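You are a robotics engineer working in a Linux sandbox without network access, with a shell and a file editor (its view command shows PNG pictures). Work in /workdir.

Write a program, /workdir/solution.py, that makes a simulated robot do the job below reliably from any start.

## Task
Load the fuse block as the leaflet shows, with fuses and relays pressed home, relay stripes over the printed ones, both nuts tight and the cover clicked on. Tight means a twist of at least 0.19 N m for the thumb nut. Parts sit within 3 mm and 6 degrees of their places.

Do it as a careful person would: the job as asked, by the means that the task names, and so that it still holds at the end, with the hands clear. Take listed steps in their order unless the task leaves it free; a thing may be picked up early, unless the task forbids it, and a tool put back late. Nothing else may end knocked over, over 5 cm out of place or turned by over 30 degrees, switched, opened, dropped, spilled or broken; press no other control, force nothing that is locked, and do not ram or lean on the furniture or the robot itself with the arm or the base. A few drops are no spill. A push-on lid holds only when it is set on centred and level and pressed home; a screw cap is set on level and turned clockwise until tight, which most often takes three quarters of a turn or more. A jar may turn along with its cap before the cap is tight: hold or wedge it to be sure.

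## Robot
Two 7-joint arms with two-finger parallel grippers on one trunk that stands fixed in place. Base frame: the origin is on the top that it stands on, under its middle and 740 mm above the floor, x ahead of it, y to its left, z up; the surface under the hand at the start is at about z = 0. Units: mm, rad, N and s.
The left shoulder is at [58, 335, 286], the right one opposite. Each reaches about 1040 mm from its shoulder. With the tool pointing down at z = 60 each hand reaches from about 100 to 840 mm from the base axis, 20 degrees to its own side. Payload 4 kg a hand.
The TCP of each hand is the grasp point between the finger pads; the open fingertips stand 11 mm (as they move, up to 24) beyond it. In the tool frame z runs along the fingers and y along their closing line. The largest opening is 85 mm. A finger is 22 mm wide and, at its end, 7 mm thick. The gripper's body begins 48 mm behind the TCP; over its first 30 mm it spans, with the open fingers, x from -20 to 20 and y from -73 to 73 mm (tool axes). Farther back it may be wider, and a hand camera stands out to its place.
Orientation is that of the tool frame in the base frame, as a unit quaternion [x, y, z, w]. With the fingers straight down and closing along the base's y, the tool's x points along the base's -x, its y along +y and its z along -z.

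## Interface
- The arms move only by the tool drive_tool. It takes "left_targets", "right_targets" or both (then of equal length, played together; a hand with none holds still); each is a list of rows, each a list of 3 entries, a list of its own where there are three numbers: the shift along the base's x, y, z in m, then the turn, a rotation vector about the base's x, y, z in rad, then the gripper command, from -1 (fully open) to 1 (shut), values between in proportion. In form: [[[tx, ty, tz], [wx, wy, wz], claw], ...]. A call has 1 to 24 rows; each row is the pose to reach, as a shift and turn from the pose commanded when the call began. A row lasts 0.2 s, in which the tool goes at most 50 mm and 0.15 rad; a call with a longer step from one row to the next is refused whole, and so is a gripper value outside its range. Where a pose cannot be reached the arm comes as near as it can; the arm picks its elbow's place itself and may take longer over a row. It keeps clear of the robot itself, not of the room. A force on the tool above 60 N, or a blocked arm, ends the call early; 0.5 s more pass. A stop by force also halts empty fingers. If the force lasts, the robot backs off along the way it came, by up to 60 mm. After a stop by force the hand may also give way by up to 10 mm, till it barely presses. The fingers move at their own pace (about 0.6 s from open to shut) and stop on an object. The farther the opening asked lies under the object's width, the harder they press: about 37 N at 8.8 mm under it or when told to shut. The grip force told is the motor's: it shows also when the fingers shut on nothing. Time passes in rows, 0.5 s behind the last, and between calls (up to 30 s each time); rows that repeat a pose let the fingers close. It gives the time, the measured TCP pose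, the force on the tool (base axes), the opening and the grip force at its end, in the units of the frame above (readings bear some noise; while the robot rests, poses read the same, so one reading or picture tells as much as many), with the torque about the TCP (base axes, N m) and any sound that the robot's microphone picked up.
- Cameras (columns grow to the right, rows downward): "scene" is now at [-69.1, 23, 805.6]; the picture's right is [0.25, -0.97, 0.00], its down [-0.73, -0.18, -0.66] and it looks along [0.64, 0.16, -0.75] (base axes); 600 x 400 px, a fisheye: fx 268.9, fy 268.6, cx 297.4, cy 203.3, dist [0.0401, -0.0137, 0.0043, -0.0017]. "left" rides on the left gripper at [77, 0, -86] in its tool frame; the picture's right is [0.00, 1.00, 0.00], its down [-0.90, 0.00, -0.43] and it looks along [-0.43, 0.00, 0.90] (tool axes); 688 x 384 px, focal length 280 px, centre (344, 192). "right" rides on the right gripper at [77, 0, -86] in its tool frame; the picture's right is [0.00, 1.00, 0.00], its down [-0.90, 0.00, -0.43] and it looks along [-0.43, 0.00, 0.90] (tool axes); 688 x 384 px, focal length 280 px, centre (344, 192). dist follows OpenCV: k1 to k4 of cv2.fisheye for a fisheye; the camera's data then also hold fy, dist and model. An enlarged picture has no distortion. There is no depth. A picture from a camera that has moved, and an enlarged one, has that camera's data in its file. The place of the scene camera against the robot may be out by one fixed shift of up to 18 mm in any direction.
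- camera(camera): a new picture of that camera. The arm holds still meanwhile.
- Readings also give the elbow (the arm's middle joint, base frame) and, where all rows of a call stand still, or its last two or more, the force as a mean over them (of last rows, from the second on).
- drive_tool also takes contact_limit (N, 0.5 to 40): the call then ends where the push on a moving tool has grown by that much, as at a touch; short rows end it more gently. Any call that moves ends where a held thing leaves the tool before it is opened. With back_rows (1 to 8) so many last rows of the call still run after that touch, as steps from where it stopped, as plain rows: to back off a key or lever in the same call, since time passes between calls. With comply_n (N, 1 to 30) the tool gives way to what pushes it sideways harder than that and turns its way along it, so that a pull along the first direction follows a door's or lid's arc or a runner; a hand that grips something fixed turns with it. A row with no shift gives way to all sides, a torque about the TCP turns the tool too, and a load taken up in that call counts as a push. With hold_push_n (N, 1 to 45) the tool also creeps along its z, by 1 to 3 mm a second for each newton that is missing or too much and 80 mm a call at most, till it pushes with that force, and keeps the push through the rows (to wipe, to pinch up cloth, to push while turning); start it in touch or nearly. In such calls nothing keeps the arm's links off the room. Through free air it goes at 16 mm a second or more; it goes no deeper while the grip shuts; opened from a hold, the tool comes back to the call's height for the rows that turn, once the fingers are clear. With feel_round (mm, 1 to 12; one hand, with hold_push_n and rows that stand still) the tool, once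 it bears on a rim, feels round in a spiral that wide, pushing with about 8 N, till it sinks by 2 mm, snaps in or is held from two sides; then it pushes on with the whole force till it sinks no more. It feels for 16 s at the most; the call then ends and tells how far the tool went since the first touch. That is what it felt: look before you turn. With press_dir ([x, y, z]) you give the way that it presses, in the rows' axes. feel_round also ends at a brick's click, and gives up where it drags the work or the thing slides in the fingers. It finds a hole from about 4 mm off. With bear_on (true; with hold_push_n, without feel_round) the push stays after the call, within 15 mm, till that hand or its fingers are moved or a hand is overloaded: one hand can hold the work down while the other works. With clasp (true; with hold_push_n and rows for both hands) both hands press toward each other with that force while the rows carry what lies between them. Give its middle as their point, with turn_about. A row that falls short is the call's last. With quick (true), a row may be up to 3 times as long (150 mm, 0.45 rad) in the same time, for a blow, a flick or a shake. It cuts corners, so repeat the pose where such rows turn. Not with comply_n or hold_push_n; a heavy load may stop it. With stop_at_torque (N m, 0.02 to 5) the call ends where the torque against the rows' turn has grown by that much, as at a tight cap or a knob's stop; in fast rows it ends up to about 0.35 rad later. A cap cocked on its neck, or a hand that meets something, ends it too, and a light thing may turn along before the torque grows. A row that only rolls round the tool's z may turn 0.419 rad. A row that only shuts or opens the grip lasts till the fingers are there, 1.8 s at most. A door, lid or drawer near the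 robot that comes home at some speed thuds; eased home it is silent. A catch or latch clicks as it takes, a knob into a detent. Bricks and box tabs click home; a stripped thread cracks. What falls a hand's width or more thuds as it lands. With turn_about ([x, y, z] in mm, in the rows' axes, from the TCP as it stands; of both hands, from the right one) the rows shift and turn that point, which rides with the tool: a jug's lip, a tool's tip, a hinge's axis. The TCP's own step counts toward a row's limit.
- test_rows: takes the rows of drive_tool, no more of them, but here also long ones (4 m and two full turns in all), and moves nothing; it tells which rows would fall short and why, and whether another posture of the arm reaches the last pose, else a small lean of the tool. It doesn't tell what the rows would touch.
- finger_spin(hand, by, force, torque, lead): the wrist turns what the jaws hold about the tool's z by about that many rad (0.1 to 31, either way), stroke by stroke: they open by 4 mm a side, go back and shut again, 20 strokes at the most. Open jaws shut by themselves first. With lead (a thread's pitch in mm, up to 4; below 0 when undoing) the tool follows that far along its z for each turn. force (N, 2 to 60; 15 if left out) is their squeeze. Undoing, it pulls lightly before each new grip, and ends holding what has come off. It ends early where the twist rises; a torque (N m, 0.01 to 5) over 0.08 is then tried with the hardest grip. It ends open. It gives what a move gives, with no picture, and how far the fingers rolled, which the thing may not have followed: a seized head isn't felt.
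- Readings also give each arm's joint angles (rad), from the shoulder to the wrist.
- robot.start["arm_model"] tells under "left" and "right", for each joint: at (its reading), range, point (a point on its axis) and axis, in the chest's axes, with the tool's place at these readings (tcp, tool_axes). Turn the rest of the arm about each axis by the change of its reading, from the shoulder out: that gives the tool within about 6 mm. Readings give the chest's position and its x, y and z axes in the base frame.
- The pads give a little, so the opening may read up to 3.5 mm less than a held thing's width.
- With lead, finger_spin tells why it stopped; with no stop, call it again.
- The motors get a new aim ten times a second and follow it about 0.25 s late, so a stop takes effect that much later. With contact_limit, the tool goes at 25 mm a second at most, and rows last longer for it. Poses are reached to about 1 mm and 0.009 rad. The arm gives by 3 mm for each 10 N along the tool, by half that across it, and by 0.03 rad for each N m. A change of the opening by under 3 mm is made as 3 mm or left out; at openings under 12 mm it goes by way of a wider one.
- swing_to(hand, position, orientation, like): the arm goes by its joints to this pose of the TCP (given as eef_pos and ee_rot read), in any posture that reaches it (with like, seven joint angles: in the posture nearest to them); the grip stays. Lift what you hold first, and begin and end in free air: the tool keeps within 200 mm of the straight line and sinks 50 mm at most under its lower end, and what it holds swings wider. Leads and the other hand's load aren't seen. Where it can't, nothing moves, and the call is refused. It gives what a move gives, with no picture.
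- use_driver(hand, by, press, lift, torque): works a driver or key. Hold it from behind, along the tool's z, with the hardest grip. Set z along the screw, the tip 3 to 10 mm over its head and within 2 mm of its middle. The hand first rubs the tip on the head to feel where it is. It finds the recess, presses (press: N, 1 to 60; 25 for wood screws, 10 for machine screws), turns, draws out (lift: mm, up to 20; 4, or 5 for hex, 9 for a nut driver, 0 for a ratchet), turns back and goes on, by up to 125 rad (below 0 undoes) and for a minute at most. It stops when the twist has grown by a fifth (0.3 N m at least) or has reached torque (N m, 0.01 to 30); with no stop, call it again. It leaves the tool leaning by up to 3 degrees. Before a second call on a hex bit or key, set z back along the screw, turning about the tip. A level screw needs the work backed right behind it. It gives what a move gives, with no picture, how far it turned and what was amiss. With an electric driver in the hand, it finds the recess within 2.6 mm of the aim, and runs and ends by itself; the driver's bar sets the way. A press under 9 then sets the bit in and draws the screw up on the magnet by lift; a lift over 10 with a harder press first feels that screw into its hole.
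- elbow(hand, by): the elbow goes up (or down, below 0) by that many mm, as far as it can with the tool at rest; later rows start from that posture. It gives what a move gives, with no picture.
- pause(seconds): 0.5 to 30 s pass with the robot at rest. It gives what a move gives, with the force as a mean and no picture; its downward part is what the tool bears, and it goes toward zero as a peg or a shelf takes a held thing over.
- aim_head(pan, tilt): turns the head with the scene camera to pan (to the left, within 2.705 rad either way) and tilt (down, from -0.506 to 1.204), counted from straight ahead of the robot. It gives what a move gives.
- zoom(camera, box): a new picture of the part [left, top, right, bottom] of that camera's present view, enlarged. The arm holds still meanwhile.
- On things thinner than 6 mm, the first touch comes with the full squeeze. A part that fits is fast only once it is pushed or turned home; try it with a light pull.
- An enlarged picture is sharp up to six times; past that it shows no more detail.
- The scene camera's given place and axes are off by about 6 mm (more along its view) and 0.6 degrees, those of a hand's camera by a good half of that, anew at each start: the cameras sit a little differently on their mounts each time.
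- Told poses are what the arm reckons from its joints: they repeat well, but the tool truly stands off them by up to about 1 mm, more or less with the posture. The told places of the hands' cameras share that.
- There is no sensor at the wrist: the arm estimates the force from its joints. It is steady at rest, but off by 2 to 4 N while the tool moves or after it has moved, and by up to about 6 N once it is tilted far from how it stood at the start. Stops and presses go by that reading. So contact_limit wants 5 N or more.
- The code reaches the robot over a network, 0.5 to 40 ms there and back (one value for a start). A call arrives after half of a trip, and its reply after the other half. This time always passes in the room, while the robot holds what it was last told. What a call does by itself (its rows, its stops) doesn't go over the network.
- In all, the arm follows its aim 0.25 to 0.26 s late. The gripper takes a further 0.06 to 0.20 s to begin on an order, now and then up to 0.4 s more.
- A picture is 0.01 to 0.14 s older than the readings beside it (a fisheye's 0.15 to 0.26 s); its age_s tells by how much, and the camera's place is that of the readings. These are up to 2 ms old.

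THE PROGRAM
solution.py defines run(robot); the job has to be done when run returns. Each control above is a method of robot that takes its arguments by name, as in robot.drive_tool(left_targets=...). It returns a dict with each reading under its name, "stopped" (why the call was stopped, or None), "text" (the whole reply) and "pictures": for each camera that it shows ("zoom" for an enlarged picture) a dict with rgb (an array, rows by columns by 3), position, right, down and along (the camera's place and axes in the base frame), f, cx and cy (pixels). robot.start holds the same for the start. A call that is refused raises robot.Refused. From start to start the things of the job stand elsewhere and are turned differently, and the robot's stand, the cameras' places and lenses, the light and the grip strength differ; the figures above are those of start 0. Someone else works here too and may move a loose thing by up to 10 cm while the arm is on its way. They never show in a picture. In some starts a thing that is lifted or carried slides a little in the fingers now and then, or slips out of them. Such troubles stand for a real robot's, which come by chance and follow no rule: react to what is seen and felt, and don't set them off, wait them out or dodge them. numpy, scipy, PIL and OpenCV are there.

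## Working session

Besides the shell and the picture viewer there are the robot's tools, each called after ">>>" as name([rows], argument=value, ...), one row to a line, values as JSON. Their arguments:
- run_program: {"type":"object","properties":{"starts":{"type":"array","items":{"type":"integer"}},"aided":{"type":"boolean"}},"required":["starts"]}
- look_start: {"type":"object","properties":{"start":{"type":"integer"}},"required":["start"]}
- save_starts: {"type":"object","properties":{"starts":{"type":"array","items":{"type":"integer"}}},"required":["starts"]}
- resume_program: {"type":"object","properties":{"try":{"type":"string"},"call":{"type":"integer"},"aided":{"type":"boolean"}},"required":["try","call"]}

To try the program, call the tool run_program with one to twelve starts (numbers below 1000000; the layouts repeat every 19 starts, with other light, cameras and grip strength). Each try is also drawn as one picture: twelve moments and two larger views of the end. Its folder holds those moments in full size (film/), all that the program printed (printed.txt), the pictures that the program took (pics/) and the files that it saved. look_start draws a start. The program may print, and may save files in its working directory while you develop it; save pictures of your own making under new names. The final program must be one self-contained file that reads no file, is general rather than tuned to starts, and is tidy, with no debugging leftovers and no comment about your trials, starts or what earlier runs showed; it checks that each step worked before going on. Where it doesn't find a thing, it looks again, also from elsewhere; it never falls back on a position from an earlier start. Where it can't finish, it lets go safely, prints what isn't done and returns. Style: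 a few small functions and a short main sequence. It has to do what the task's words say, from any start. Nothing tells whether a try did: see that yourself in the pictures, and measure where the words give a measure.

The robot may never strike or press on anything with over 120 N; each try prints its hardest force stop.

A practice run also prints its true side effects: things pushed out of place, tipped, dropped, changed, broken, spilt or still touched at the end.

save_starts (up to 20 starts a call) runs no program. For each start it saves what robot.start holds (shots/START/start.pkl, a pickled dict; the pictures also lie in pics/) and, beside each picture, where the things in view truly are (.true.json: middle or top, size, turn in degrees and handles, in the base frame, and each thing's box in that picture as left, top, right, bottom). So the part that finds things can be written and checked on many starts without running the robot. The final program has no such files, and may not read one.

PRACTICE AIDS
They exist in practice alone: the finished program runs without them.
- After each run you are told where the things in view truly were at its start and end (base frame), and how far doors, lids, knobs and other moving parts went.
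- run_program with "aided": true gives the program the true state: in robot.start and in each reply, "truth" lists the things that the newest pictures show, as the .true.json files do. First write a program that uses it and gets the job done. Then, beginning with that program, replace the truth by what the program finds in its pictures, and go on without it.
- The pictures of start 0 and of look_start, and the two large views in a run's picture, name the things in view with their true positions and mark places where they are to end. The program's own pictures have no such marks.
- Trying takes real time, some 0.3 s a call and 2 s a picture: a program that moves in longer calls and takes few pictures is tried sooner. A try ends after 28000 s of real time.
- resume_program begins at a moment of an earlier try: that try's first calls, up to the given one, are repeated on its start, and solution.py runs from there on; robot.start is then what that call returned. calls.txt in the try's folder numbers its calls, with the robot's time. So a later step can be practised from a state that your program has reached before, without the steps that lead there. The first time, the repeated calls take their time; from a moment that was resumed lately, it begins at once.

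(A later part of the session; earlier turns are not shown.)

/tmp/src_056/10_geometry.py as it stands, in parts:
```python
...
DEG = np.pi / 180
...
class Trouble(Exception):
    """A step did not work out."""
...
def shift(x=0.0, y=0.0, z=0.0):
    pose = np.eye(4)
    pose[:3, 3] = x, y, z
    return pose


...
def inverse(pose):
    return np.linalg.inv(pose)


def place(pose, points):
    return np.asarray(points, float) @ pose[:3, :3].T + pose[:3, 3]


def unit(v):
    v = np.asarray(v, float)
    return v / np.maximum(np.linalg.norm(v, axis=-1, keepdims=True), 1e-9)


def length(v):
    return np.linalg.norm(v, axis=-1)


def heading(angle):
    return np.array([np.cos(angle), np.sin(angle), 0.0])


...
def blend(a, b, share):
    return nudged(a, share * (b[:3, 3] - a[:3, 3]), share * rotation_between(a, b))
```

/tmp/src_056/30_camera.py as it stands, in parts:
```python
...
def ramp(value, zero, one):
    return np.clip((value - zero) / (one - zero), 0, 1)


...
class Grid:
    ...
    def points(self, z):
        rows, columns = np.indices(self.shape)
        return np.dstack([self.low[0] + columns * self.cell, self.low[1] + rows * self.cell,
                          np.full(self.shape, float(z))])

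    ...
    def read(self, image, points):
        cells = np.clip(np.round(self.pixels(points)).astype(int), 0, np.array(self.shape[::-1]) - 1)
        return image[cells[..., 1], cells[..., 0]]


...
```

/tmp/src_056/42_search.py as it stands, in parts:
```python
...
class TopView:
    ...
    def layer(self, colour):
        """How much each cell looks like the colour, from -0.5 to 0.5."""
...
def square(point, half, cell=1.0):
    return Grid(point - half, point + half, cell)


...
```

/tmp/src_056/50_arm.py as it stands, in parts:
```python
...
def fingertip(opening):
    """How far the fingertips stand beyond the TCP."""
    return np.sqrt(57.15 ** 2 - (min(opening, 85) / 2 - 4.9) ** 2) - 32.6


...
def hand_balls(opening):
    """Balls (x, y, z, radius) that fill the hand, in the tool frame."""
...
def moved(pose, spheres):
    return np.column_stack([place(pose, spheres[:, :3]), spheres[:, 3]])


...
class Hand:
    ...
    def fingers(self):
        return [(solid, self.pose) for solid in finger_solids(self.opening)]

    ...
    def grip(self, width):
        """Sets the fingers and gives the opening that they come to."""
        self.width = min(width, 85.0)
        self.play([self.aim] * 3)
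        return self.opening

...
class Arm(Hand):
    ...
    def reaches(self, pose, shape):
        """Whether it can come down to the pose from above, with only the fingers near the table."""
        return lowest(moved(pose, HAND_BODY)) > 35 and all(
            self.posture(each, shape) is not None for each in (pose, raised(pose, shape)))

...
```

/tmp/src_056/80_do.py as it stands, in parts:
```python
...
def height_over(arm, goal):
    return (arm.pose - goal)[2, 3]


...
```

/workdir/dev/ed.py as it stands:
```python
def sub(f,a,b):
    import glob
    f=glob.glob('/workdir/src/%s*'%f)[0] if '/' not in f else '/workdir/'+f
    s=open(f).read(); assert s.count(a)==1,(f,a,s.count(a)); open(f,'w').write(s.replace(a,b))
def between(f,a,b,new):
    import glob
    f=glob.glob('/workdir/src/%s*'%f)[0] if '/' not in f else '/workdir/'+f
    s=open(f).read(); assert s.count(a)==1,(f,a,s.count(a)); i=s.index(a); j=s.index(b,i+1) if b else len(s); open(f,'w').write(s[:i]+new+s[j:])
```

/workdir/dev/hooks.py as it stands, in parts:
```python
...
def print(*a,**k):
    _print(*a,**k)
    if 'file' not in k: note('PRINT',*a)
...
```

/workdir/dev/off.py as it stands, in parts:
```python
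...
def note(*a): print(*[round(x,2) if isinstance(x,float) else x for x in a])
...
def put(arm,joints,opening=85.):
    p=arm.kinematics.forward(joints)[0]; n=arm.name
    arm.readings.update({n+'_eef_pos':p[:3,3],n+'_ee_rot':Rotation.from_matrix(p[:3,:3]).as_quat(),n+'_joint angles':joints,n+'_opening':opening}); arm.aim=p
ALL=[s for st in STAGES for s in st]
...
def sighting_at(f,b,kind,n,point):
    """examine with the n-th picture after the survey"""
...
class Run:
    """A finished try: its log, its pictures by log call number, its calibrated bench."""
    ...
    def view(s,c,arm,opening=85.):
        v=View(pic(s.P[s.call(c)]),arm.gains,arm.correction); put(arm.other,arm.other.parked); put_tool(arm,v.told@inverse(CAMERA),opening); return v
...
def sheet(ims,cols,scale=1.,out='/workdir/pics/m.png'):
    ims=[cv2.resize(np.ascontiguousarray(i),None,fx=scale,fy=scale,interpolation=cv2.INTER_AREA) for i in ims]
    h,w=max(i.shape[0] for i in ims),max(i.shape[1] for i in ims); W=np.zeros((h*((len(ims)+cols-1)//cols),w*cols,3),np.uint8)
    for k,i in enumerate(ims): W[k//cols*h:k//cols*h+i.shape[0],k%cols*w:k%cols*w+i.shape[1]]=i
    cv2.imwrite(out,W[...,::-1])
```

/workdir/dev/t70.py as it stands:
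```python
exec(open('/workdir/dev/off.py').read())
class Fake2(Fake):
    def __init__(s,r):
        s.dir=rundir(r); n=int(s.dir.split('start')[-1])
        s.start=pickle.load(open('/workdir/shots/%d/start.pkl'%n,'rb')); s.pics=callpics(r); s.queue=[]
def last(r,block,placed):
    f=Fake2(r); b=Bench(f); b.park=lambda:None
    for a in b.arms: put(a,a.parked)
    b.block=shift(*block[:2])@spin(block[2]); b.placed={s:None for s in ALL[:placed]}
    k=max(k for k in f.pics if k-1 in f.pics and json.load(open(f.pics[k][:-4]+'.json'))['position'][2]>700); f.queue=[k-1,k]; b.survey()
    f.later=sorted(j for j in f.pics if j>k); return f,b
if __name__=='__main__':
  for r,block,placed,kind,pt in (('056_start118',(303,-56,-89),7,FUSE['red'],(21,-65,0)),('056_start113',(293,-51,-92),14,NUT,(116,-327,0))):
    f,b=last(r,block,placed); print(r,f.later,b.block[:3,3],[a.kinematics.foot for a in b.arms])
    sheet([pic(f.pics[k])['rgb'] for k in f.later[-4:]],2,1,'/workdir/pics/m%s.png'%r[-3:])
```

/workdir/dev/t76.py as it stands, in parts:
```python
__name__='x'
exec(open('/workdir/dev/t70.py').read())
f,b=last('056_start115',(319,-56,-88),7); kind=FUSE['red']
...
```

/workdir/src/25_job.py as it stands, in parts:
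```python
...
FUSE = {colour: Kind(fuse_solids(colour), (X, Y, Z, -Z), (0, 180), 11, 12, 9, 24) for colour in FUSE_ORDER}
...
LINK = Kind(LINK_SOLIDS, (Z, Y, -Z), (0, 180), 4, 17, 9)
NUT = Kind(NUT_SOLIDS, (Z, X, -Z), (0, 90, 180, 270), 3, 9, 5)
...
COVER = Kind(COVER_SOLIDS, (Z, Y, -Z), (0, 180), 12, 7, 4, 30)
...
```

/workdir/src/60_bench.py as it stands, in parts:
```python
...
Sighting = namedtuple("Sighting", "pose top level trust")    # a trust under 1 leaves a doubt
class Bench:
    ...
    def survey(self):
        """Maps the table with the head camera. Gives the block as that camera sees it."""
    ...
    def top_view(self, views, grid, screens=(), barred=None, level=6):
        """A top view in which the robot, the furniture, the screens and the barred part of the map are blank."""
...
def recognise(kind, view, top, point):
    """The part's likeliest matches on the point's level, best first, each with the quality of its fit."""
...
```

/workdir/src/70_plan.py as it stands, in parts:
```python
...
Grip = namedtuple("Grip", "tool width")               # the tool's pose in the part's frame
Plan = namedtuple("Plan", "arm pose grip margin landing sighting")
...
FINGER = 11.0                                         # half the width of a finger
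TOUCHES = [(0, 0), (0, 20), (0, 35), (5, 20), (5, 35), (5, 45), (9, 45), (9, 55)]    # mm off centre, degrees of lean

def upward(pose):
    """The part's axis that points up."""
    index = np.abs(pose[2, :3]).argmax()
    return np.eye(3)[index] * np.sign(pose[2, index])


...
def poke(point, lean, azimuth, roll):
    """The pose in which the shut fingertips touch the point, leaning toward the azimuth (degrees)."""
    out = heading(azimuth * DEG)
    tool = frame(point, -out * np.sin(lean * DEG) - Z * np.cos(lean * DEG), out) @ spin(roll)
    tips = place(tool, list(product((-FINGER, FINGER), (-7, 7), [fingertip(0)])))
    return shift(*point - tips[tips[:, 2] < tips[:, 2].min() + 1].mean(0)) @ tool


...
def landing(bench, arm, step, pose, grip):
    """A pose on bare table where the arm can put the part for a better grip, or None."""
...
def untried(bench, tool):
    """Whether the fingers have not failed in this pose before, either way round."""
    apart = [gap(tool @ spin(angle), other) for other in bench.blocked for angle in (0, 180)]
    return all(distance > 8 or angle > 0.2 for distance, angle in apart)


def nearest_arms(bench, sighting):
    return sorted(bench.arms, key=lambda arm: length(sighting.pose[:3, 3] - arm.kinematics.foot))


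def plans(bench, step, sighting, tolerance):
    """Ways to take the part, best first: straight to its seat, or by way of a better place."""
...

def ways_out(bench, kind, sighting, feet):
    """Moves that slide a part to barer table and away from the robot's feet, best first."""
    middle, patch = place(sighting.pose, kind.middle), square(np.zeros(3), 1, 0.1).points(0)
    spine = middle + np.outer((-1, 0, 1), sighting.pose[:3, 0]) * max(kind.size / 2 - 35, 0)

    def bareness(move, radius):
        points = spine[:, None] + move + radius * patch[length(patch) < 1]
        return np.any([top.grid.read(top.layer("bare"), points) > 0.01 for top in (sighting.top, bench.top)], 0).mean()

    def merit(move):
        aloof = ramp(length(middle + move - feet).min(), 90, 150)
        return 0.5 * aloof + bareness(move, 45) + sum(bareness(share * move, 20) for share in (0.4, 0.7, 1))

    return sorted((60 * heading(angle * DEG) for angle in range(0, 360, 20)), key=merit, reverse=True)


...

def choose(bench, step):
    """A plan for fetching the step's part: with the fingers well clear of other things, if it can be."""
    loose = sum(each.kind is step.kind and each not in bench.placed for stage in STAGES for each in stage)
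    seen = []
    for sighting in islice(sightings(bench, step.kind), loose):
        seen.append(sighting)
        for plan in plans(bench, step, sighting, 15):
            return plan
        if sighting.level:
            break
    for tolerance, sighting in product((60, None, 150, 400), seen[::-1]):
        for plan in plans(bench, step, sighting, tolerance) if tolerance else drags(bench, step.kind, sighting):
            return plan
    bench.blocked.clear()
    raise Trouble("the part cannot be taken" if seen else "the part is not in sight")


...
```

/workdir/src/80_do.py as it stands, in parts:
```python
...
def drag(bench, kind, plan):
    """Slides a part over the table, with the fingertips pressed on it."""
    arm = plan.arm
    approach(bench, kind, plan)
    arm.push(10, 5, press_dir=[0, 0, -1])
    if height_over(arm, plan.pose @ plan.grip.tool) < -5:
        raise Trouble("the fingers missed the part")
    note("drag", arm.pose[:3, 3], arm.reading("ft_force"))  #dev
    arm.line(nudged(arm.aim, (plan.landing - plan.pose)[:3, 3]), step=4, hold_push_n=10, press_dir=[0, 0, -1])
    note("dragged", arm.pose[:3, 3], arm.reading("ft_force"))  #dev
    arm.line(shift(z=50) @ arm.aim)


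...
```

>>> run_program(starts=[113,115,118], aided=false)

```text
start 113: the program ran to its end; ended at 3861 s after 2238 calls; force stops 0; side effects: corner post tipped; fork rack was pushed out of place; corner post was pushed out of place; picture: runs/059_start113/film.png
truly, at the start (base frame, mm): fuse block middle [295.0, -49.0, 23.0], turned -92.0 degrees; main fuse link middle [146.0, -378.0, 8.0], turned -161.0 degrees; yellow fuse middle [290.0, 310.0, 5.0], turned -169.0 degrees; red fuse middle [94.0, 105.0, 5.0], turned 177.0 degrees; green fuse middle [411.0, 283.0, 5.0], turned -89.0 degrees; blue fuse middle [16.0, 201.0, 5.0], turned -121.0 degrees; yellow fuse middle [406.0, 108.0, 5.0], turned 89.0 degrees; orange fuse middle [154.0, 175.0, 5.0], turned 102.0 degrees; green fuse middle [131.0, -24.0, 5.0], turned 83.0 degrees; red fuse middle [478.0, 231.0, 5.0], turned -76.0 degrees; blue fuse middle [438.0, 172.0, 5.0], turned -168.0 degrees; relay middle [195.0, 65.0, 14.0], turned -62.0 degrees; relay middle [136.0, -211.0, 14.0], turned 166.0 degrees; relay middle [192.0, -277.0, 14.0], turned 139.0 degrees; thumb nut middle [117.0, -108.0, 7.0], turned 23.0 degrees; thumb nut middle [260.0, -368.0, 7.0], turned 152.0 degrees
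truly, at the end (base frame, mm): fuse block middle [293.0, -59.0, 23.0], turned -93.0 degrees; main fuse link middle [319.0, -127.0, 35.0], turned 86.0 degrees; yellow fuse middle [263.0, -45.0, 27.0], turned 87.0 degrees; red fuse middle [265.0, 15.0, 27.0], turned 87.0 degrees; green fuse middle [264.0, -5.0, 27.0], turned -93.0 degrees; blue fuse middle [264.0, -25.0, 27.0], turned 87.0 degrees; yellow fuse middle [266.0, 35.0, 27.0], turned -93.0 degrees; orange fuse middle [262.0, -65.0, 27.0], turned -93.0 degrees; green fuse middle [261.0, -85.0, 27.0], turned 87.0 degrees; red fuse middle [260.0, -105.0, 27.0], turned -93.0 degrees; blue fuse middle [259.0, -125.0, 27.0], turned -93.0 degrees; relay middle [323.0, -54.0, 28.0], turned -93.0 degrees; relay middle [325.0, -12.0, 28.0], turned -92.0 degrees; relay middle [327.0, 30.0, 27.0], turned -92.0 degrees; thumb nut middle [319.0, -152.0, 37.0], turned -7.0 degrees; thumb nut middle [321.0, -102.0, 37.0], turned 80.0 degrees
orange fuse 6: stopped (left hand): the held thing left the tool; the commanded pose is now the measured one
red fuse 8: the fingers missed the part
relay 1: stopped in row 6 (left hand): the held thing left the tool; the commanded pose is now the measured one
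relay 2: stopped (left hand): the held thing left the tool; the commanded pose is now the measured one
relay 2: stopped in row 6 (right hand): the held thing left the tool; the commanded pose is now the measured one
main link: the fingers came down on something
main link: stopped in row 3 (right hand): the held thing left the tool; the commanded pose is now the measured one
nut 1: stopped in row 5 (right hand): the held thing left the tool; the commanded pose is now the measured one
nut 1: stopped in row 14 (right hand): the held thing left the tool; the commanded pose is now the measured one
The fuse block is loaded.

start 115: the program ran to its end; ended at 3221 s after 1853 calls; force stops 0; side effects: none; picture: runs/059_start115/film.png
truly, at the start (base frame, mm): fuse block middle [323.0, -55.0, 23.0], turned -88.0 degrees; main fuse link middle [346.0, -286.0, 8.0], turned -161.0 degrees; fuse puller middle [474.0, -247.0, 19.0], turned 60.0 degrees; yellow fuse middle [254.0, 303.0, 5.0], turned 122.0 degrees; red fuse middle [122.0, 162.0, 5.0], turned 165.0 degrees; green fuse middle [185.0, 1.0, 5.0], turned -8.0 degrees; blue fuse middle [495.0, 240.0, 5.0], turned -37.0 degrees; yellow fuse middle [179.0, 59.0, 5.0], turned -162.0 degrees; orange fuse middle [450.0, 305.0, 5.0], turned 56.0 degrees; green fuse middle [480.0, 178.0, 5.0], turned 104.0 degrees; red fuse middle [106.0, 29.0, 5.0], turned -168.0 degrees; blue fuse middle [326.0, 307.0, 5.0], turned -112.0 degrees; relay middle [265.0, -280.0, 14.0], turned 58.0 degrees; relay middle [171.0, -345.0, 14.0], turned 159.0 degrees; relay middle [342.0, -383.0, 14.0], turned 22.0 degrees; thumb nut middle [491.0, -111.0, 7.0], turned 77.0 degrees
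truly, at the end (base frame, mm): fuse block middle [319.0, -55.0, 23.0], turned -90.0 degrees; main fuse link middle [348.0, -122.0, 35.0], turned -91.0 degrees; fuse puller middle [287.0, -153.0, 25.0], turned 89.0 degrees; yellow fuse middle [289.0, 37.0, 27.0], turned 90.0 degrees; red fuse middle [289.0, 17.0, 27.0], turned 90.0 degrees; green fuse middle [289.0, -3.0, 27.0], turned -90.0 degrees; blue fuse middle [288.0, -23.0, 27.0], turned 90.0 degrees; yellow fuse middle [288.0, -43.0, 28.0], turned -90.0 degrees; orange fuse middle [288.0, -63.0, 27.0], turned -90.0 degrees; green fuse middle [288.0, -83.0, 27.0], turned -90.0 degrees; red fuse middle [288.0, -103.0, 27.0], turned 90.0 degrees; blue fuse middle [287.0, -123.0, 27.0], turned 90.0 degrees; relay middle [350.0, 35.0, 27.0], turned -91.0 degrees; relay middle [349.0, -7.0, 27.0], turned -91.0 degrees; relay middle [349.0, -49.0, 27.0], turned -91.0 degrees; thumb nut middle [349.0, -97.0, 37.0], turned -12.0 degrees
yellow fuse 1: stopped in row 3 (right hand): the held thing left the tool; the commanded pose is now the measured one
blue fuse 4: stopped in row 2 (left hand): the held thing left the tool; the commanded pose is now the measured one
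relay 1: stopped (right hand): the held thing left the tool; the commanded pose is now the measured one
relay 1: stopped (left hand): the held thing left the tool; the commanded pose is now the measured one
relay 3: stopped (right hand): the held thing left the tool; the commanded pose is now the measured one
nut 2: stopped in row 3 (right hand): the held thing left the tool; the commanded pose is now the measured one
The fuse block is loaded.

start 118: the program ran to its end; ended at 2951 s after 1702 calls; force stops 0; side effects: none; picture: runs/059_start118/film.png
truly, at the start (base frame, mm): fuse block middle [306.0, -58.0, 23.0], turned -88.0 degrees; main fuse link middle [292.0, -355.0, 8.0], turned -54.0 degrees; fuse puller middle [142.0, -139.0, 19.0], turned -48.0 degrees; yellow fuse middle [136.0, 271.0, 5.0], turned 78.0 degrees; red fuse middle [235.0, 237.0, 5.0], turned 47.0 degrees; green fuse middle [139.0, 108.0, 5.0], turned -146.0 degrees; blue fuse middle [58.0, 118.0, 5.0], turned -43.0 degrees; yellow fuse middle [489.0, 264.0, 5.0], turned 87.0 degrees; orange fuse middle [320.0, 265.0, 5.0], turned 63.0 degrees; green fuse middle [201.0, -42.0, 5.0], turned 140.0 degrees; red fuse middle [110.0, -50.0, 5.0], turned 51.0 degrees; blue fuse middle [383.0, 293.0, 5.0], turned 54.0 degrees; relay middle [361.0, -410.0, 14.0], turned -56.0 degrees; relay middle [449.0, -419.0, 14.0], turned 10.0 degrees; relay middle [209.0, -360.0, 14.0], turned -135.0 degrees; thumb nut middle [204.0, -95.0, 7.0], turned 4.0 degrees
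truly, at the end (base frame, mm): fuse block middle [303.0, -63.0, 23.0], turned -90.0 degrees; main fuse link middle [332.0, -131.0, 35.0], turned 89.0 degrees; fuse puller middle [272.0, -162.0, 25.0], turned -90.0 degrees; yellow fuse middle [272.0, -52.0, 27.0], turned 90.0 degrees; red fuse middle [272.0, 8.0, 27.0], turned 90.0 degrees; green fuse middle [272.0, -12.0, 27.0], turned 90.0 degrees; blue fuse middle [272.0, -132.0, 27.0], turned 90.0 degrees; yellow fuse middle [272.0, 28.0, 27.0], turned -90.0 degrees; orange fuse middle [272.0, -72.0, 27.0], turned -90.0 degrees; green fuse middle [272.0, -92.0, 27.0], turned 90.0 degrees; red fuse middle [272.0, -112.0, 27.0], turned -90.0 degrees; blue fuse middle [271.0, -32.0, 27.0], turned -90.0 degrees; relay middle [332.0, -57.0, 28.0], turned -91.0 degrees; relay middle [332.0, 27.0, 27.0], turned -88.0 degrees; relay middle [332.0, -15.0, 28.0], turned -90.0 degrees; thumb nut middle [333.0, -155.0, 37.0], turned -92.0 degrees
yellow fuse 5: the fingers missed the part
main link: the fingers missed the part
The fuse block is loaded.
```

```bash
cd /workdir; grep -n "PLAN\|PRINT\|drag" runs/059_start113/log.txt | sed -n '22,80p' | cut -c1-170; grep -c drag runs/059_start118/log.txt; grep "PLAN red\|drag" runs/059_start118/log.txt | cut -c1-170
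```

```text
228:[897|1556] PRINT relay 2: stopped (left hand): the held thing left the tool; the commanded pose is now the measured one
233:[912|1579] PLAN relay 2 right w 38.01 m 6 z [ 0.11 -0.23 -0.97] landing (array([ 337., -320.,   14.]), array([0., 1., 0.]))
237:[919|1590] PRINT relay 2: stopped in row 6 (right hand): the held thing left the tool; the commanded pose is now the measured one
247:[946|1630] PLAN relay 2 right w 27.7 m 6 z [ 0.   -0.01 -1.  ] landing None
263:[1021|1743] PLAN relay 3 right w 0 m 0 z [-0. -0. -1.] landing (array([ 53., 121.,  14.]), array([1., 0., 0.]))
265:[1027|1757] drag [36.7 72.6 51.7] [-1.1 -3.9 11.4]
266:[1028|1760] dragged [ 46.6 130.9  51.7] [-1.4 -5.1 10.3]
271:[1041|1782] PLAN relay 3 right w 27.7 m 6 z [ 0.  0. -1.] landing None
286:[1102|1901] PLAN main link right w 0 m 0 z [-0.57  0.   -0.82] landing (array([ 157., -437.,   -0.]), array([0., 0., 1.]))
288:[1114|1931] drag [ 154.2 -376.5   36.9] [-1.2 -0.8 11.6]
289:[1115|1935] dragged [ 163.1 -433.4   36.7] [-1.3  3.6  9.3]
297:[1132|1962] PLAN main link right w 68.0 m 6 z [-0.16  0.47 -0.87] landing (array([ 320., -320.,    0.]), array([0., 0., 1.]))
300:[1137|1975] PRINT main link: the fingers came down on something
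308:[1155|1999] PLAN main link right w 0 m 0 z [-0.57  0.   -0.82] landing (array([ 145., -495.,   -0.]), array([0., 0., 1.]))
311:[1162|2019] drag [ 164.  -434.    44.4] [-3.4  0.  11.5]
312:[1163|2023] dragged [ 153.6 -491.3   44.7] [-2.5  6.9  5.7]
320:[1180|2050] PLAN main link right w 0 m 0 z [-0.5  -0.29 -0.82] landing (array([ 212., -456.,   -0.]), array([0., 0., 1.]))
322:[1188|2071] drag [ 162.9 -430.7   36.8] [ 1.8 -2.1  8.7]
323:[1189|2075] dragged [ 216.9 -450.6   36.7] [-5.2 -0.5  8.5]
331:[1206|2102] PLAN main link right w 68.0 m 6 z [-0.08  0.24 -0.97] landing (array([ 320., -320.,    0.]), array([0., 0., 1.]))
334:[1212|2118] PRINT main link: stopped in row 3 (right hand): the held thing left the tool; the commanded pose is now the measured one
342:[1230|2143] PLAN main link right w 18.0 m 6 z [-0.47 -0.16 -0.87] landing (array([ 200., -320.,    0.]), array([0., 0., 1.]))
349:[1251|2182] PLAN main link left w 18.0 m 6 z [-0. -0. -1.] landing None
361:[1283|2234] PLAN nut 1 right w 26.0 m 6 z [-0.23 -0.13 -0.97] landing (array([ 380., -320.,    0.]), array([0., 0., 1.]))
367:[1303|2264] PLAN nut 1 right w 26.0 m 6 z [-0.  0. -1.] landing None
370:[1310|2273] PRINT nut 1: stopped in row 5 (right hand): the held thing left the tool; the commanded pose is now the measured one
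375:[1322|2287] PLAN nut 1 right w 26.0 m 6 z [-0.  0. -1.] landing None
460:[1677|2888] PRINT nut 1: stopped in row 14 (right hand): the held thing left the tool; the commanded pose is now the measured one
496:[1828|3144] PLAN nut 2 left w 26.0 m 6 z [ 0. -0. -1.] landing None
583:[2179|3739] PLAN fuse puller left w 18.0 m 6 z [-0. -0. -1.] landing None
599:[2215|3810] PLAN cover right w 41.0 m 6 z [-0.  0. -1.] landing None
607:[2238|3861] PRINT The fuse block is loaded.
0
[98|186] PLAN red fuse 2 right w 34.3 m 6 z [-0.2   0.16 -0.97] landing (array([  72., -132.,    5.]), array([1., 0., 0.]))
[124|234] PLAN red fuse 2 right w 30.0 m 6 z [-0.  0. -1.] landing None
[510|873] PLAN red fuse 8 left w 30.0 m 6 z [-0.  0. -1.] landing None
```

View /workdir/runs/059_start113/film.png

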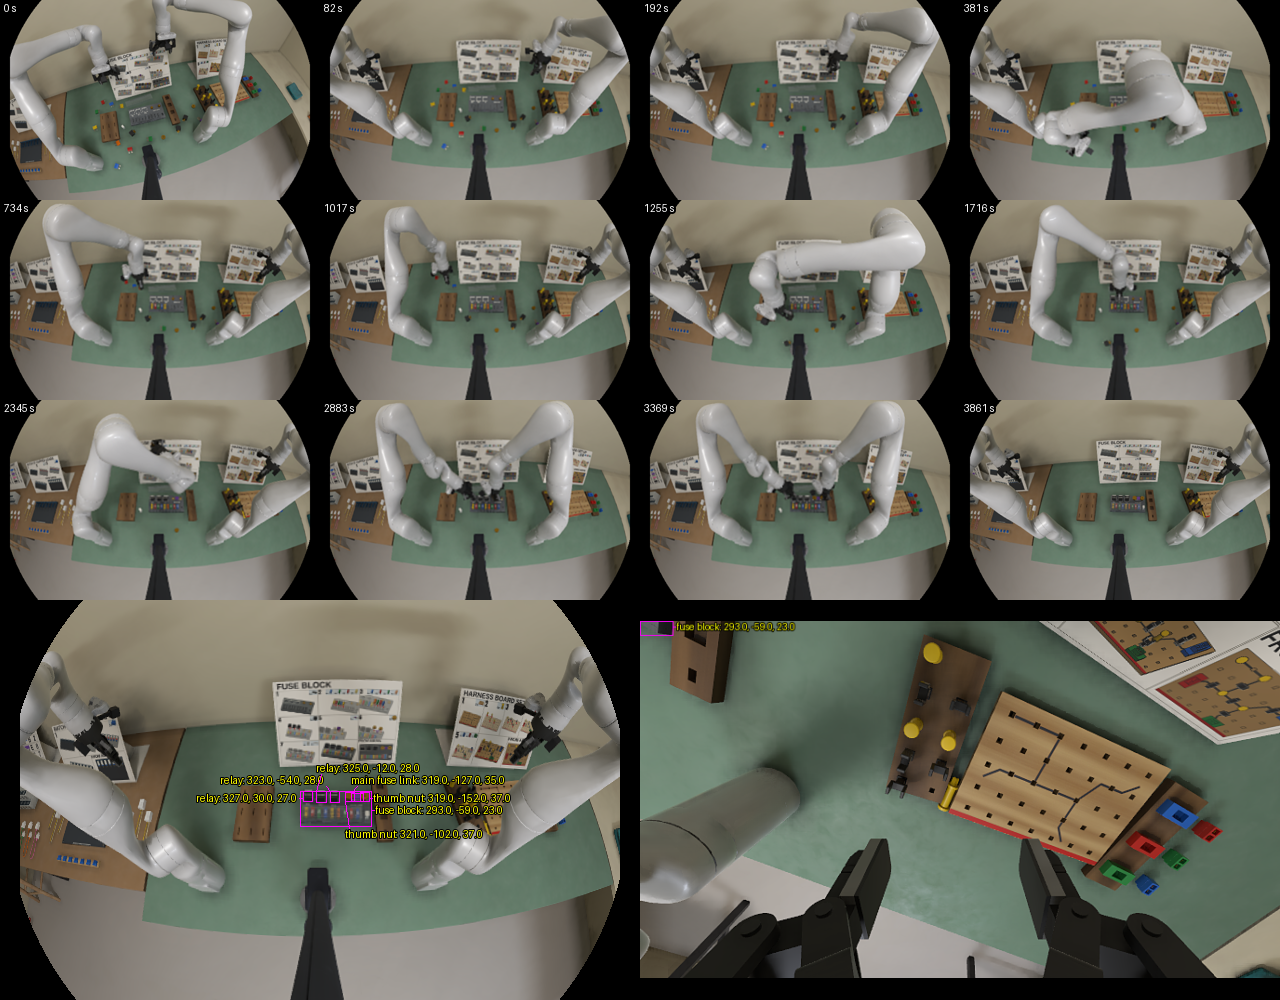

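```bash
cd /workdir && cp -r src /tmp/src_059 && PYTHONPATH=dev python3 - <<'P'
from ed import *
between('70','def ways_out(bench, kind, sighting, feet):','def choose(bench, step):','''def bareness(bench, sighting, points, radius):
    """For each point, the share of the table round it that is seen to be bare."""
    patch = points[:, None] + np.reshape(radius, (-1, 1, 1)) * DISC
    return np.any([top.grid.read(top.layer("bare"), patch) > 0.01 for top in (sighting.top, bench.top)], 0).mean(1)


def overhang(bench, sighting, tool):
    """How much of the shut hand hangs low over other things."""
    hand = moved(tool, np.array([ball for ball in hand_balls(0) if ball[2] < -25]))
    taken = 1 - bareness(bench, sighting, hand[:, :3], hand[:, 3] + 12)
    return taken @ ramp(hand[:, 3] - hand[:, 2], -90, -50)


def ways_out(bench, kind, sighting, feet):
    """Moves that slide a part to barer table, away from the robot's feet and toward the middle, best first."""
    middle = place(sighting.pose, kind.middle)
    spine = middle + np.outer((-1, 0, 1), sighting.pose[:3, 0]) * max(kind.size / 2 - 35, 0)

    def merit(move):
        aloof, inner = ramp(length(middle + move - feet).min(), 90, 150), ramp(-abs(middle + move)[1], -450, -300)
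        return 0.5 * (aloof + inner) + sum(bareness(bench, sighting, spine + share * move, radius).mean()
                                           for share, radius in ((1, 45), (1, 20), (0.7, 20), (0.4, 20)))

    return sorted((60 * heading(angle * DEG) for angle in range(0, 360, 20)), key=merit, reverse=True)


def drags(bench, kind, sighting):
    """Ways to slide a hemmed-in part out under the shut fingertips, best first.

    A part that lies against one of the robot's feet is pressed near its outer edge. There is
    no way for a part that is stuck in a rack, or for the cover with its open side up.
    """
    pose, feet = sighting.pose, np.array([np.zeros(3)] + [arm.kinematics.foot for arm in bench.arms])
    if 0 < sighting.level < 15 or (kind is COVER and upward(pose)[2] < 0):
        return
    crown = np.append(place(pose, kind.middle)[:2], place(pose, kind.solids[0].corners)[:, 2].max())
    outward, options = unit(min((crown - feet) * (1, 1, 0), key=length)), []
    moves = [shift(*move) for move in ways_out(bench, kind, sighting, feet)[:4]]
    for (out, lean), arm, roll, azimuth in product(TOUCHES, nearest_arms(bench, sighting),
                                                   (90, 270, 0, 180), range(0, 360, 30)):
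        tool, shape = poke(crown + out * outward, lean, azimuth, roll), hand_balls(0) - (0, 0, 0, 6 * (out > 5))
        if untried(bench, tool) and arm.reaches(tool, shape):
            cost = out ** 2 / 40 + lean / 70 + overhang(bench, sighting, tool)
            options += [(cost + 0.15 * rank + overhang(bench, sighting, move @ tool), arm, tool, shape, move)
                        for rank, move in enumerate(moves)]
    for _, arm, tool, shape, move in sorted(options, key=lambda option: option[0]):
        if all(arm.reaches(blend(tool, move @ tool, share), shape) for share in (0.3, 1)):
            yield Plan(arm, pose, Grip(inverse(pose) @ tool, 0), 0, move @ pose, sighting)


''')
sub('70','''TOUCHES = [''','''DISC = np.array([(x, y, 0) for x, y in product(np.linspace(-1, 1, 15), repeat=2) if np.hypot(x, y) <= 1])
TOUCHES = [''')
sub('80','''    if height_over(arm, plan.pose @ plan.grip.tool) < -5:
        raise Trouble("the fingers missed the part")
    note("drag"''','''    if not -5 < height_over(arm, plan.pose @ plan.grip.tool) < 2.5:
        raise Trouble("the fingers are not on the part")
    note("drag"''')
P
grep -n "def ramp" -A3 src/*.py; grep -n "def read" -A5 src/*.py; sed -n '278,331p' runs/059_start113/log.txt | cut -c1-150; grep -h "\] drag \|PLAN.* w 0 " runs/04[5-9]_*/log.txt runs/05*/log.txt | cut -c1-150 | head -40
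```

```text
src/30_camera.py:9:def ramp(value, zero, one):
src/30_camera.py-10-    return np.clip((value - zero) / (one - zero), 0, 1)
src/30_camera.py-11-
src/30_camera.py-12-
src/30_camera.py:96:    def read(self, image, points):
src/30_camera.py-97-        cells = np.clip(np.round(self.pixels(points)).astype(int), 0, np.array(self.shape[::-1]) - 1)
src/30_camera.py-98-        return image[cells[..., 1], cells[..., 0]]
src/30_camera.py-99-
src/30_camera.py-100-
src/30_camera.py-101-def sample(image, pixels):
--
src/50_arm.py:119:    def reading(self, key):
src/50_arm.py-120-        return np.array(self.readings[f"{self.name}_{key}"], float)
src/50_arm.py-121-
src/50_arm.py-122-    @property
src/50_arm.py-123-    def pose(self):
src/50_arm.py-124-        return shift(*self.reading("eef_pos")) @ turn(Rotation.from_quat(self.reading("ee_rot")).as_rotvec())
[1080|1859] touch 5.5 [-0.21  0.42  3.7 ] [ 1.8 -0.1 -4.4]
[1084|1863]   call left drive_tool heard: snap
[1085|1864] pressed 1 [-0.11  1.12 -0.2 ] [ 3.5  2.1 -4.8]
[1094|1881] find 0.78
[1094|1881] survey d119 [293.5 -49.7   0.   -0.   -0.  -90.6] cpu 102.36
[1094|1881] spots 259@148,-378
[1100|1898] examine d120 q 0.71 at [ 146.5 -377.6    8.5] up [0. 0. 1.] 419.72 0.544989 True
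[1102|1901] located d121 q 0.76 at [ 146.5 -377.6    8.4] up [0. 0. 1.] 420.91 0.54727775 -0.54 1 [-0.01 -0.02  1.  ]
[1102|1901] PLAN main link right w 0 m 0 z [-0.57  0.   -0.82] landing (array([ 157., -437.,   -0.]), array([0., 0., 1.]))
[1111|1926] pick d122 q 0.56 at [ 146.4 -376.4    8.4] up [0. 0. 1.] 1 [-0.01 -0.02  1.  ]
[1114|1931] drag [ 154.2 -376.5   36.9] [-1.2 -0.8 11.6]
[1115|1935] dragged [ 163.1 -433.4   36.7] [-1.3  3.6  9.3]
[1121|1946] find 0.78
[1121|1946] survey d123 [293.4 -49.7   0.   -0.   -0.  -90.6] cpu 108.29
[1121|1946] spots
[1121|1946] spots
[1124|1950] spots
[1129|1958] spots 529@156,-433
[1132|1962] examine d124 q 0.81 at [ 155.8 -435.4    8.5] up [0. 0. 1.] 518.41 0.6908876 True
[1132|1962] PLAN main link right w 68.0 m 6 z [-0.16  0.47 -0.87] landing (array([ 320., -320.,    0.]), array([0., 0., 1.]))
[1135|1972] pick d125 q 0.55 at [ 155.2 -433.8    8.4] up [0. 0. 1.] 1 [-0.  0.  1.]
[1137|1975]   call right drive_tool stopped in row 7 (right hand): CONTACT
[1137|1975] PRINT main link: the fingers came down on something
[1144|1984] find 0.78
[1144|1984] survey d126 [293.4 -49.7   0.   -0.   -0.  -90.6] cpu 110.7
[1144|1984] spots
[1144|1984] spots
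[1147|1988] spots
[1152|1995] spots 549@156,-435
[1155|1999] examine d127 q 0.9 at [ 155.4 -435.5    8.5] up [0. 0. 1.] 520.13 0.6961514 True
[1155|1999] PLAN main link right w 0 m 0 z [-0.57  0.   -0.82] landing (array([ 145., -495.,   -0.]), array([0., 0., 1.]))
[1159|2014] pick d128 q 0.56 at [ 156.2 -434.6    8.3] up [0. 0. 1.] 1 [-0.  0.  1.]
[1161|2018]   call right drive_tool stopped in row 9 (right hand): CONTACT
[1162|2019] drag [ 164.  -434.    44.4] [-3.4  0.  11.5]
[1163|2023] dragged [ 153.6 -491.3   44.7] [-2.5  6.9  5.7]
[1169|2033] find 0.79
[1169|2033] survey d129 [293.6 -49.7   0.   -0.   -0.  -90.6] cpu 113.62
[1169|2033] spots
[1169|2033] spots
[1172|2038] spots
[1177|2046] spots 555@156,-435
[1180|2050] examine d130 q 0.88 at [ 155.4 -435.5    8.5] up [0. 0. 1.] 509.71 0.68175113 True
[1180|2050] PLAN main link right w 0 m 0 z [-0.5  -0.29 -0.82] landing (array([ 212., -456.,   -0.]), array([0., 0., 1.]))
[1185|2067] pick d131 q 0.69 at [ 156.  -434.2    8. ] up [0. 0. 1.] 1 [ 0. -0.  1.]
[1188|2071] drag [ 162.9 -430.7   36.8] [ 1.8 -2.1  8.7]
[1189|2075] dragged [ 216.9 -450.6   36.7] [-5.2 -0.5  8.5]
[1195|2085] find 0.78
[1195|2085] survey d132 [293.4 -49.7   0.   -0.   -0.  -90.6] cpu 116.6
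[1195|2085] spots
[1195|2085] spots
[1198|2090] spots
[1203|2098] spots 536@208,-454
[1206|2102] examine d133 q 0.83 at [ 208.3 -455.4    8.5] up [0. 0. 1.] 527.95 0.70501447 True
[1206|2102] PLAN main link right w 68.0 m 6 z [-0.08  0.24 -0.97] landing (array([ 320., -320.,    0.]), array([0., 0., 1.]))
[423|713] PLAN green fuse 7 left w 0 m 0 z [-0.57 -0.   -0.82] landing (array([188., 273.,   5.]), array([1., 0., 0.]))
[433|731] drag [155.  318.6  34.4] [-0.7 -0.1 11. ]
[871|1412] PLAN main link right w 0 m 0 z [-0.57  0.   -0.82] landing (array([ 134., -437.,    0.]), array([0., 0., 1.]))
[882|1436] drag [ 151.5 -378.8   40.8] [2.1 0.1 8.4]
[927|1504] PLAN main link right w 0 m 0 z [-0.57  0.   -0.82] landing (array([ 146., -496.,   -0.]), array([0., 0., 1.]))
[935|1521] drag [ 141.3 -436.6   40.8] [0.9 0.2 9. ]
[629|1044] PLAN blue fuse 9 left w 0 m 0 z [-0.57 -0.   -0.82] landing (array([170., 237.,   5.]), array([1., 0., 0.]))
[639|1062] drag [136.3 283.4  34.8] [ 2.7  2.1 10. ]
[1322|2220] PLAN relay 3 right w 0 m 0 z [-0.5  -0.29 -0.82] landing (array([ 172., -236.,   14.]), array([1., 0., 0.]))
[315|598] PLAN green fuse 3 left w 0 m 0 z [-0.71 -0.   -0.71] landing (array([171., 318.,   5.]), array([1., 0., 0.]))
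[331|620] drag [130.6 285.9  29.1] [2.7 0.8 8.5]
[646|1155] PLAN yellow fuse 5 right w 0 m 0 z [ 0. -0. -1.] landing (array([233., 225.,  22.]), array([-0., -0., -1.]))
[673|1202] PLAN yellow fuse 5 right w 0 m 0 z [ 0.  0. -1.] landing (array([243., 207.,  22.]), array([-0., -0., -1.]))
[700|1257] PLAN yellow fuse 5 right w 0 m 0 z [ 0.  0. -1.] landing (array([233., 226.,  22.]), array([-0., -0., -1.]))
[727|1301] PLAN yellow fuse 5 right w 0 m 0 z [ 0. -0. -1.] landing (array([243., 208.,  22.]), array([-0., -0., -1.]))
[754|1354] PLAN yellow fuse 5 right w 0 m 0 z [ 0.  0. -1.] landing (array([244., 209.,  22.]), array([-0., -0., -1.]))
[781|1395] PLAN yellow fuse 5 right w 0 m 0 z [ 0.  0. -1.] landing (array([243., 209.,  22.]), array([-0., -0., -1.]))
[799|1435] PLAN orange fuse 6 left w 0 m 0 z [ 0.5   0.29 -0.82] landing (array([-24., 250.,   5.]), array([1., 0., 0.]))
[813|1462] drag [ 22.9 242.6  34.8] [-0.9 -2.4  8.6]
[1105|1779] PLAN main link right w 0 m 0 z [-0. -0. -1.] landing (array([ 263., -172.,    0.]), array([0., 0., 1.]))
[1123|1807] PLAN main link right w 0 m 0 z [ 0.  0. -1.] landing (array([ 268., -190.,    0.]), array([0., 0., 1.]))
[1138|1833] PLAN main link right w 0 m 0 z [-0.  0. -1.] landing (array([ 263., -164.,    0.]), array([0., 0., 1.]))
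[1146|1854] drag [ 318.2 -178.9   59.6] [-0.3 -0.2 10.5]
[1224|1986] PLAN main link right w 0 m 0 z [-0. -0. -1.] landing (array([ 248., -141.,    9.]), array([0., 1., 0.]))
[1230|1997] drag [ 286.6 -178.7   42. ] [-0.6 -1.1 10. ]
[1309|2123] PLAN main link right w 0 m 0 z [ 0. -0. -1.] landing (array([281., -90.,   9.]), array([0., 1., 0.]))
[1315|2134] drag [ 243.2 -141.6   41.9] [ 0.9 -2.3  9.4]
[1395|2261] PLAN main link right w 0 m 0 z [-0. -0. -1.] landing (array([ 231., -132.,    9.]), array([0., 1., 0.]))
[1401|2272] drag [269.1 -92.4  41.9] [ 0.8 -0.8 10.5]
[1535|2497] PLAN main link right w 0 m 0 z [-0. -0. -1.] landing (array([286., -84.,   9.]), array([0., 1., 0.]))
[1544|2514] drag [ 231.7 -122.7   41.8] [-1.6 -0.3 11.8]
[1624|2641] PLAN main link right w 0 m 0 z [-0. -0. -1.] landing (array([ 253., -139.,    9.]), array([0., 1., 0.]))
[1630|2652] drag [274.3 -85.9  41.9] [-0.4  0.   9.9]
[1726|2808] PLAN main link right w 0 m 0 z [ 0. -0. -1.] landing (array([250., -70.,   9.]), array([0., 1., 0.]))
[1732|2819] drag [ 252.2 -128.6   41.8] [-1.2 -1.  11. ]
[1863|3041] PLAN main link right w 0 m 0 z [-0. -0. -1.] landing (array([ 261., -130.,    9.]), array([0., 1., 0.]))
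[1872|3058] drag [242.1 -71.1  41.8] [ 0.3 -1.1  8.6]
[1967|3214] PLAN main link right w 0 m 0 z [-0.  0. -1.] landing (array([251., -68.,   9.]), array([0., 1., 0.]))
[1973|3230] drag [ 254.5 -125.5   41.8] [ 1.1 -0.6  9.4]
[2106|3458] PLAN main link right w 0 m 0 z [-0.  0. -1.] landing (array([ 242., -130.,    9.]), array([0., 1., 0.]))
```

```bash
cd /workdir && cat > dev/t77.py <<'P'
__name__='x'
exec(open('/workdir/dev/t70.py').read())
R=Run('059_start113'); ims=[]
def show(b,kind,s,n=4):
    b.blocked=[]
    for a in b.arms: put(a,a.parked)
    print('plans',[(tol,next(((p.arm.name,p.grip.width,(p.pose@p.grip.tool)[:3,2].round(2)) for p in plans(b,next(x for x in ALL if x.kind is kind),s,tol)),None)) for tol in (15,60)])
    for i in range(n):
        t=time.process_time(); p=next(drags(b,kind,s),None)
        if p is None: print('none'); break
        tool=p.pose@p.grip.tool; b.blocked.append(tool); mv=p.landing@inverse(p.pose)
        print(p.arm.name,'tip',place(tool,fingertip(0)*Z).round(1),'z',tool[:3,2].round(2),'x',tool[:3,0].round(2),'move',mv[:3,3].round(),'over',round(overhang(b,s,tool),2),round(overhang(b,s,mv@tool),2),'cpu',round(time.process_time()-t,1))
for sv,c,pt,kind,placed in ((1094,1100,(146,-378,0),LINK,12),(1144,1155,(156,-435,0),LINK,12)):
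    b=R.survey(sv,placed); arm=b.arms[0]; v=R.view(c,arm); point=np.array(pt,float)
    top=b.top_view([v],square(point,70+kind.size/2),arm.fingers()); m,q=recognise(kind,v,top,point)[0]; s=Sighting(m.pose,top,0,1); ims.append(v.rgb)
    show(b,kind,s)
    g=square(point,220); P=g.points(0); bare=np.any([t.grid.read(t.layer('bare'),P)>0.01 for t in (top,b.top)],0)
    ims.append(np.rot90(b.top.grid.read(b.top.rgb,P)*(0.4+0.6*bare[...,None]))[:,::-1])
sheet([np.clip(i,0,255).astype(np.uint8) for i in ims],2,0.9)
for r,block,placed,kind,pt in (('056_start118',(303,-56,-89),7,FUSE['red'],(21,-65,0)),('056_start113',(293,-51,-92),14,NUT,(116,-327,0))):
    f,b=last(r,block,placed); s=sighting_at(f,b,kind,-1,pt); show(b,kind,s,3)
P
python3 dev/t77.py
```

```text
find 0.85
find 0.79
plans [(15, None), (60, None)]
right tip [ 140.7 -377.6   19. ] z [-0.57 -0.   -0.82] x [ 0. -1. -0.] move [10. 59. -0.] over 0.45 0.0 cpu 0.8
left tip [ 141.5 -380.5   19. ] z [-0.5  -0.29 -0.82] x [ 0.5  -0.87  0.  ] move [10. 59. -0.] over 0.46 0.01 cpu 0.8
left tip [ 138.6 -382.1   21.3] z [-0.5  -0.29 -0.82] x [ 0.71  0.41 -0.57] move [30. 52. -0.] over 0.22 0.21 cpu 0.9
right tip [ 137.4 -377.6   21.3] z [-0.57 -0.   -0.82] x [ 0.82 -0.   -0.57] move [10. 59. -0.] over 0.6 0.09 cpu 0.9
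find 0.78
plans [(15, ('right', np.float64(68.0), array([-0.17,  0.47, -0.87]))), (60, ('right', np.float64(68.0), array([-0.17,  0.47, -0.87])))]
left tip [ 153.  -444.9   20. ] z [-0.35 -0.61 -0.71] x [ 0.87 -0.5   0.  ] move [10. 59. -0.] over 0.29 0.03 cpu 0.7
right tip [ 150.5 -443.5   19. ] z [-0.5  -0.29 -0.82] x [ 0.5  -0.87  0.  ] move [10. 59. -0.] over 0.5 0.03 cpu 0.7
left tip [ 150.3 -449.6   18.8] z [-0.17 -0.3  -0.94] x [ 0.47  0.81 -0.34] move [30. 52. -0.] over 0.79 0.0 cpu 0.8
left tip [ 151.  -448.4   21.3] z [-0.29 -0.5  -0.82] x [-0.41 -0.71  0.57] move [30. 52. -0.] over 0.56 0.08 cpu 0.8
find 0.77
examine q 0.86 [ 16.  -58.7   4.6] [1. 0. 0.] 411.133056640625 0.6331943 True
plans [(15, None), (60, None)]
left tip [ 10.6 -59.6  17.1] z [-0.61  0.35 -0.71] x [-0.61  0.35  0.71] move [ 56. -21.   0.] over 0.08 0.17 cpu 1.1
left tip [ 12.4 -60.6  13.3] z [-0.5   0.29 -0.82] x [-0.5  -0.87 -0.  ] move [ 56. -21.   0.] over 0.37 0.24 cpu 1.1
right tip [ 13.4 -67.4  14.2] z [-0.71 -0.   -0.71] x [-0.  1.  0.] move [ 56. -21.   0.] over 0.22 0.03 cpu 1.2
find 0.77
examine q 0.87 [ 116.9 -327.4   13. ] [1. 0. 0.] 126.1912841796875 0.41374192 True
plans [(15, None), (60, None)]
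right tip [ 123.4 -322.8   30.9] z [-0.35  0.61 -0.71] x [-0.87 -0.5  -0.  ] move [56. 21.  0.] over 0.06 0.01 cpu 0.6
right tip [ 121.9 -327.    31.7] z [-0.82  0.   -0.57] x [ 0. -1. -0.] move [56. 21.  0.] over 0.07 0.03 cpu 0.7
right tip [ 122.4 -325.    31.7] z [-0.71  0.41 -0.57] x [0.5  0.87 0.  ] move [56. 21.  0.] over 0.08 0.03 cpu 0.8
```

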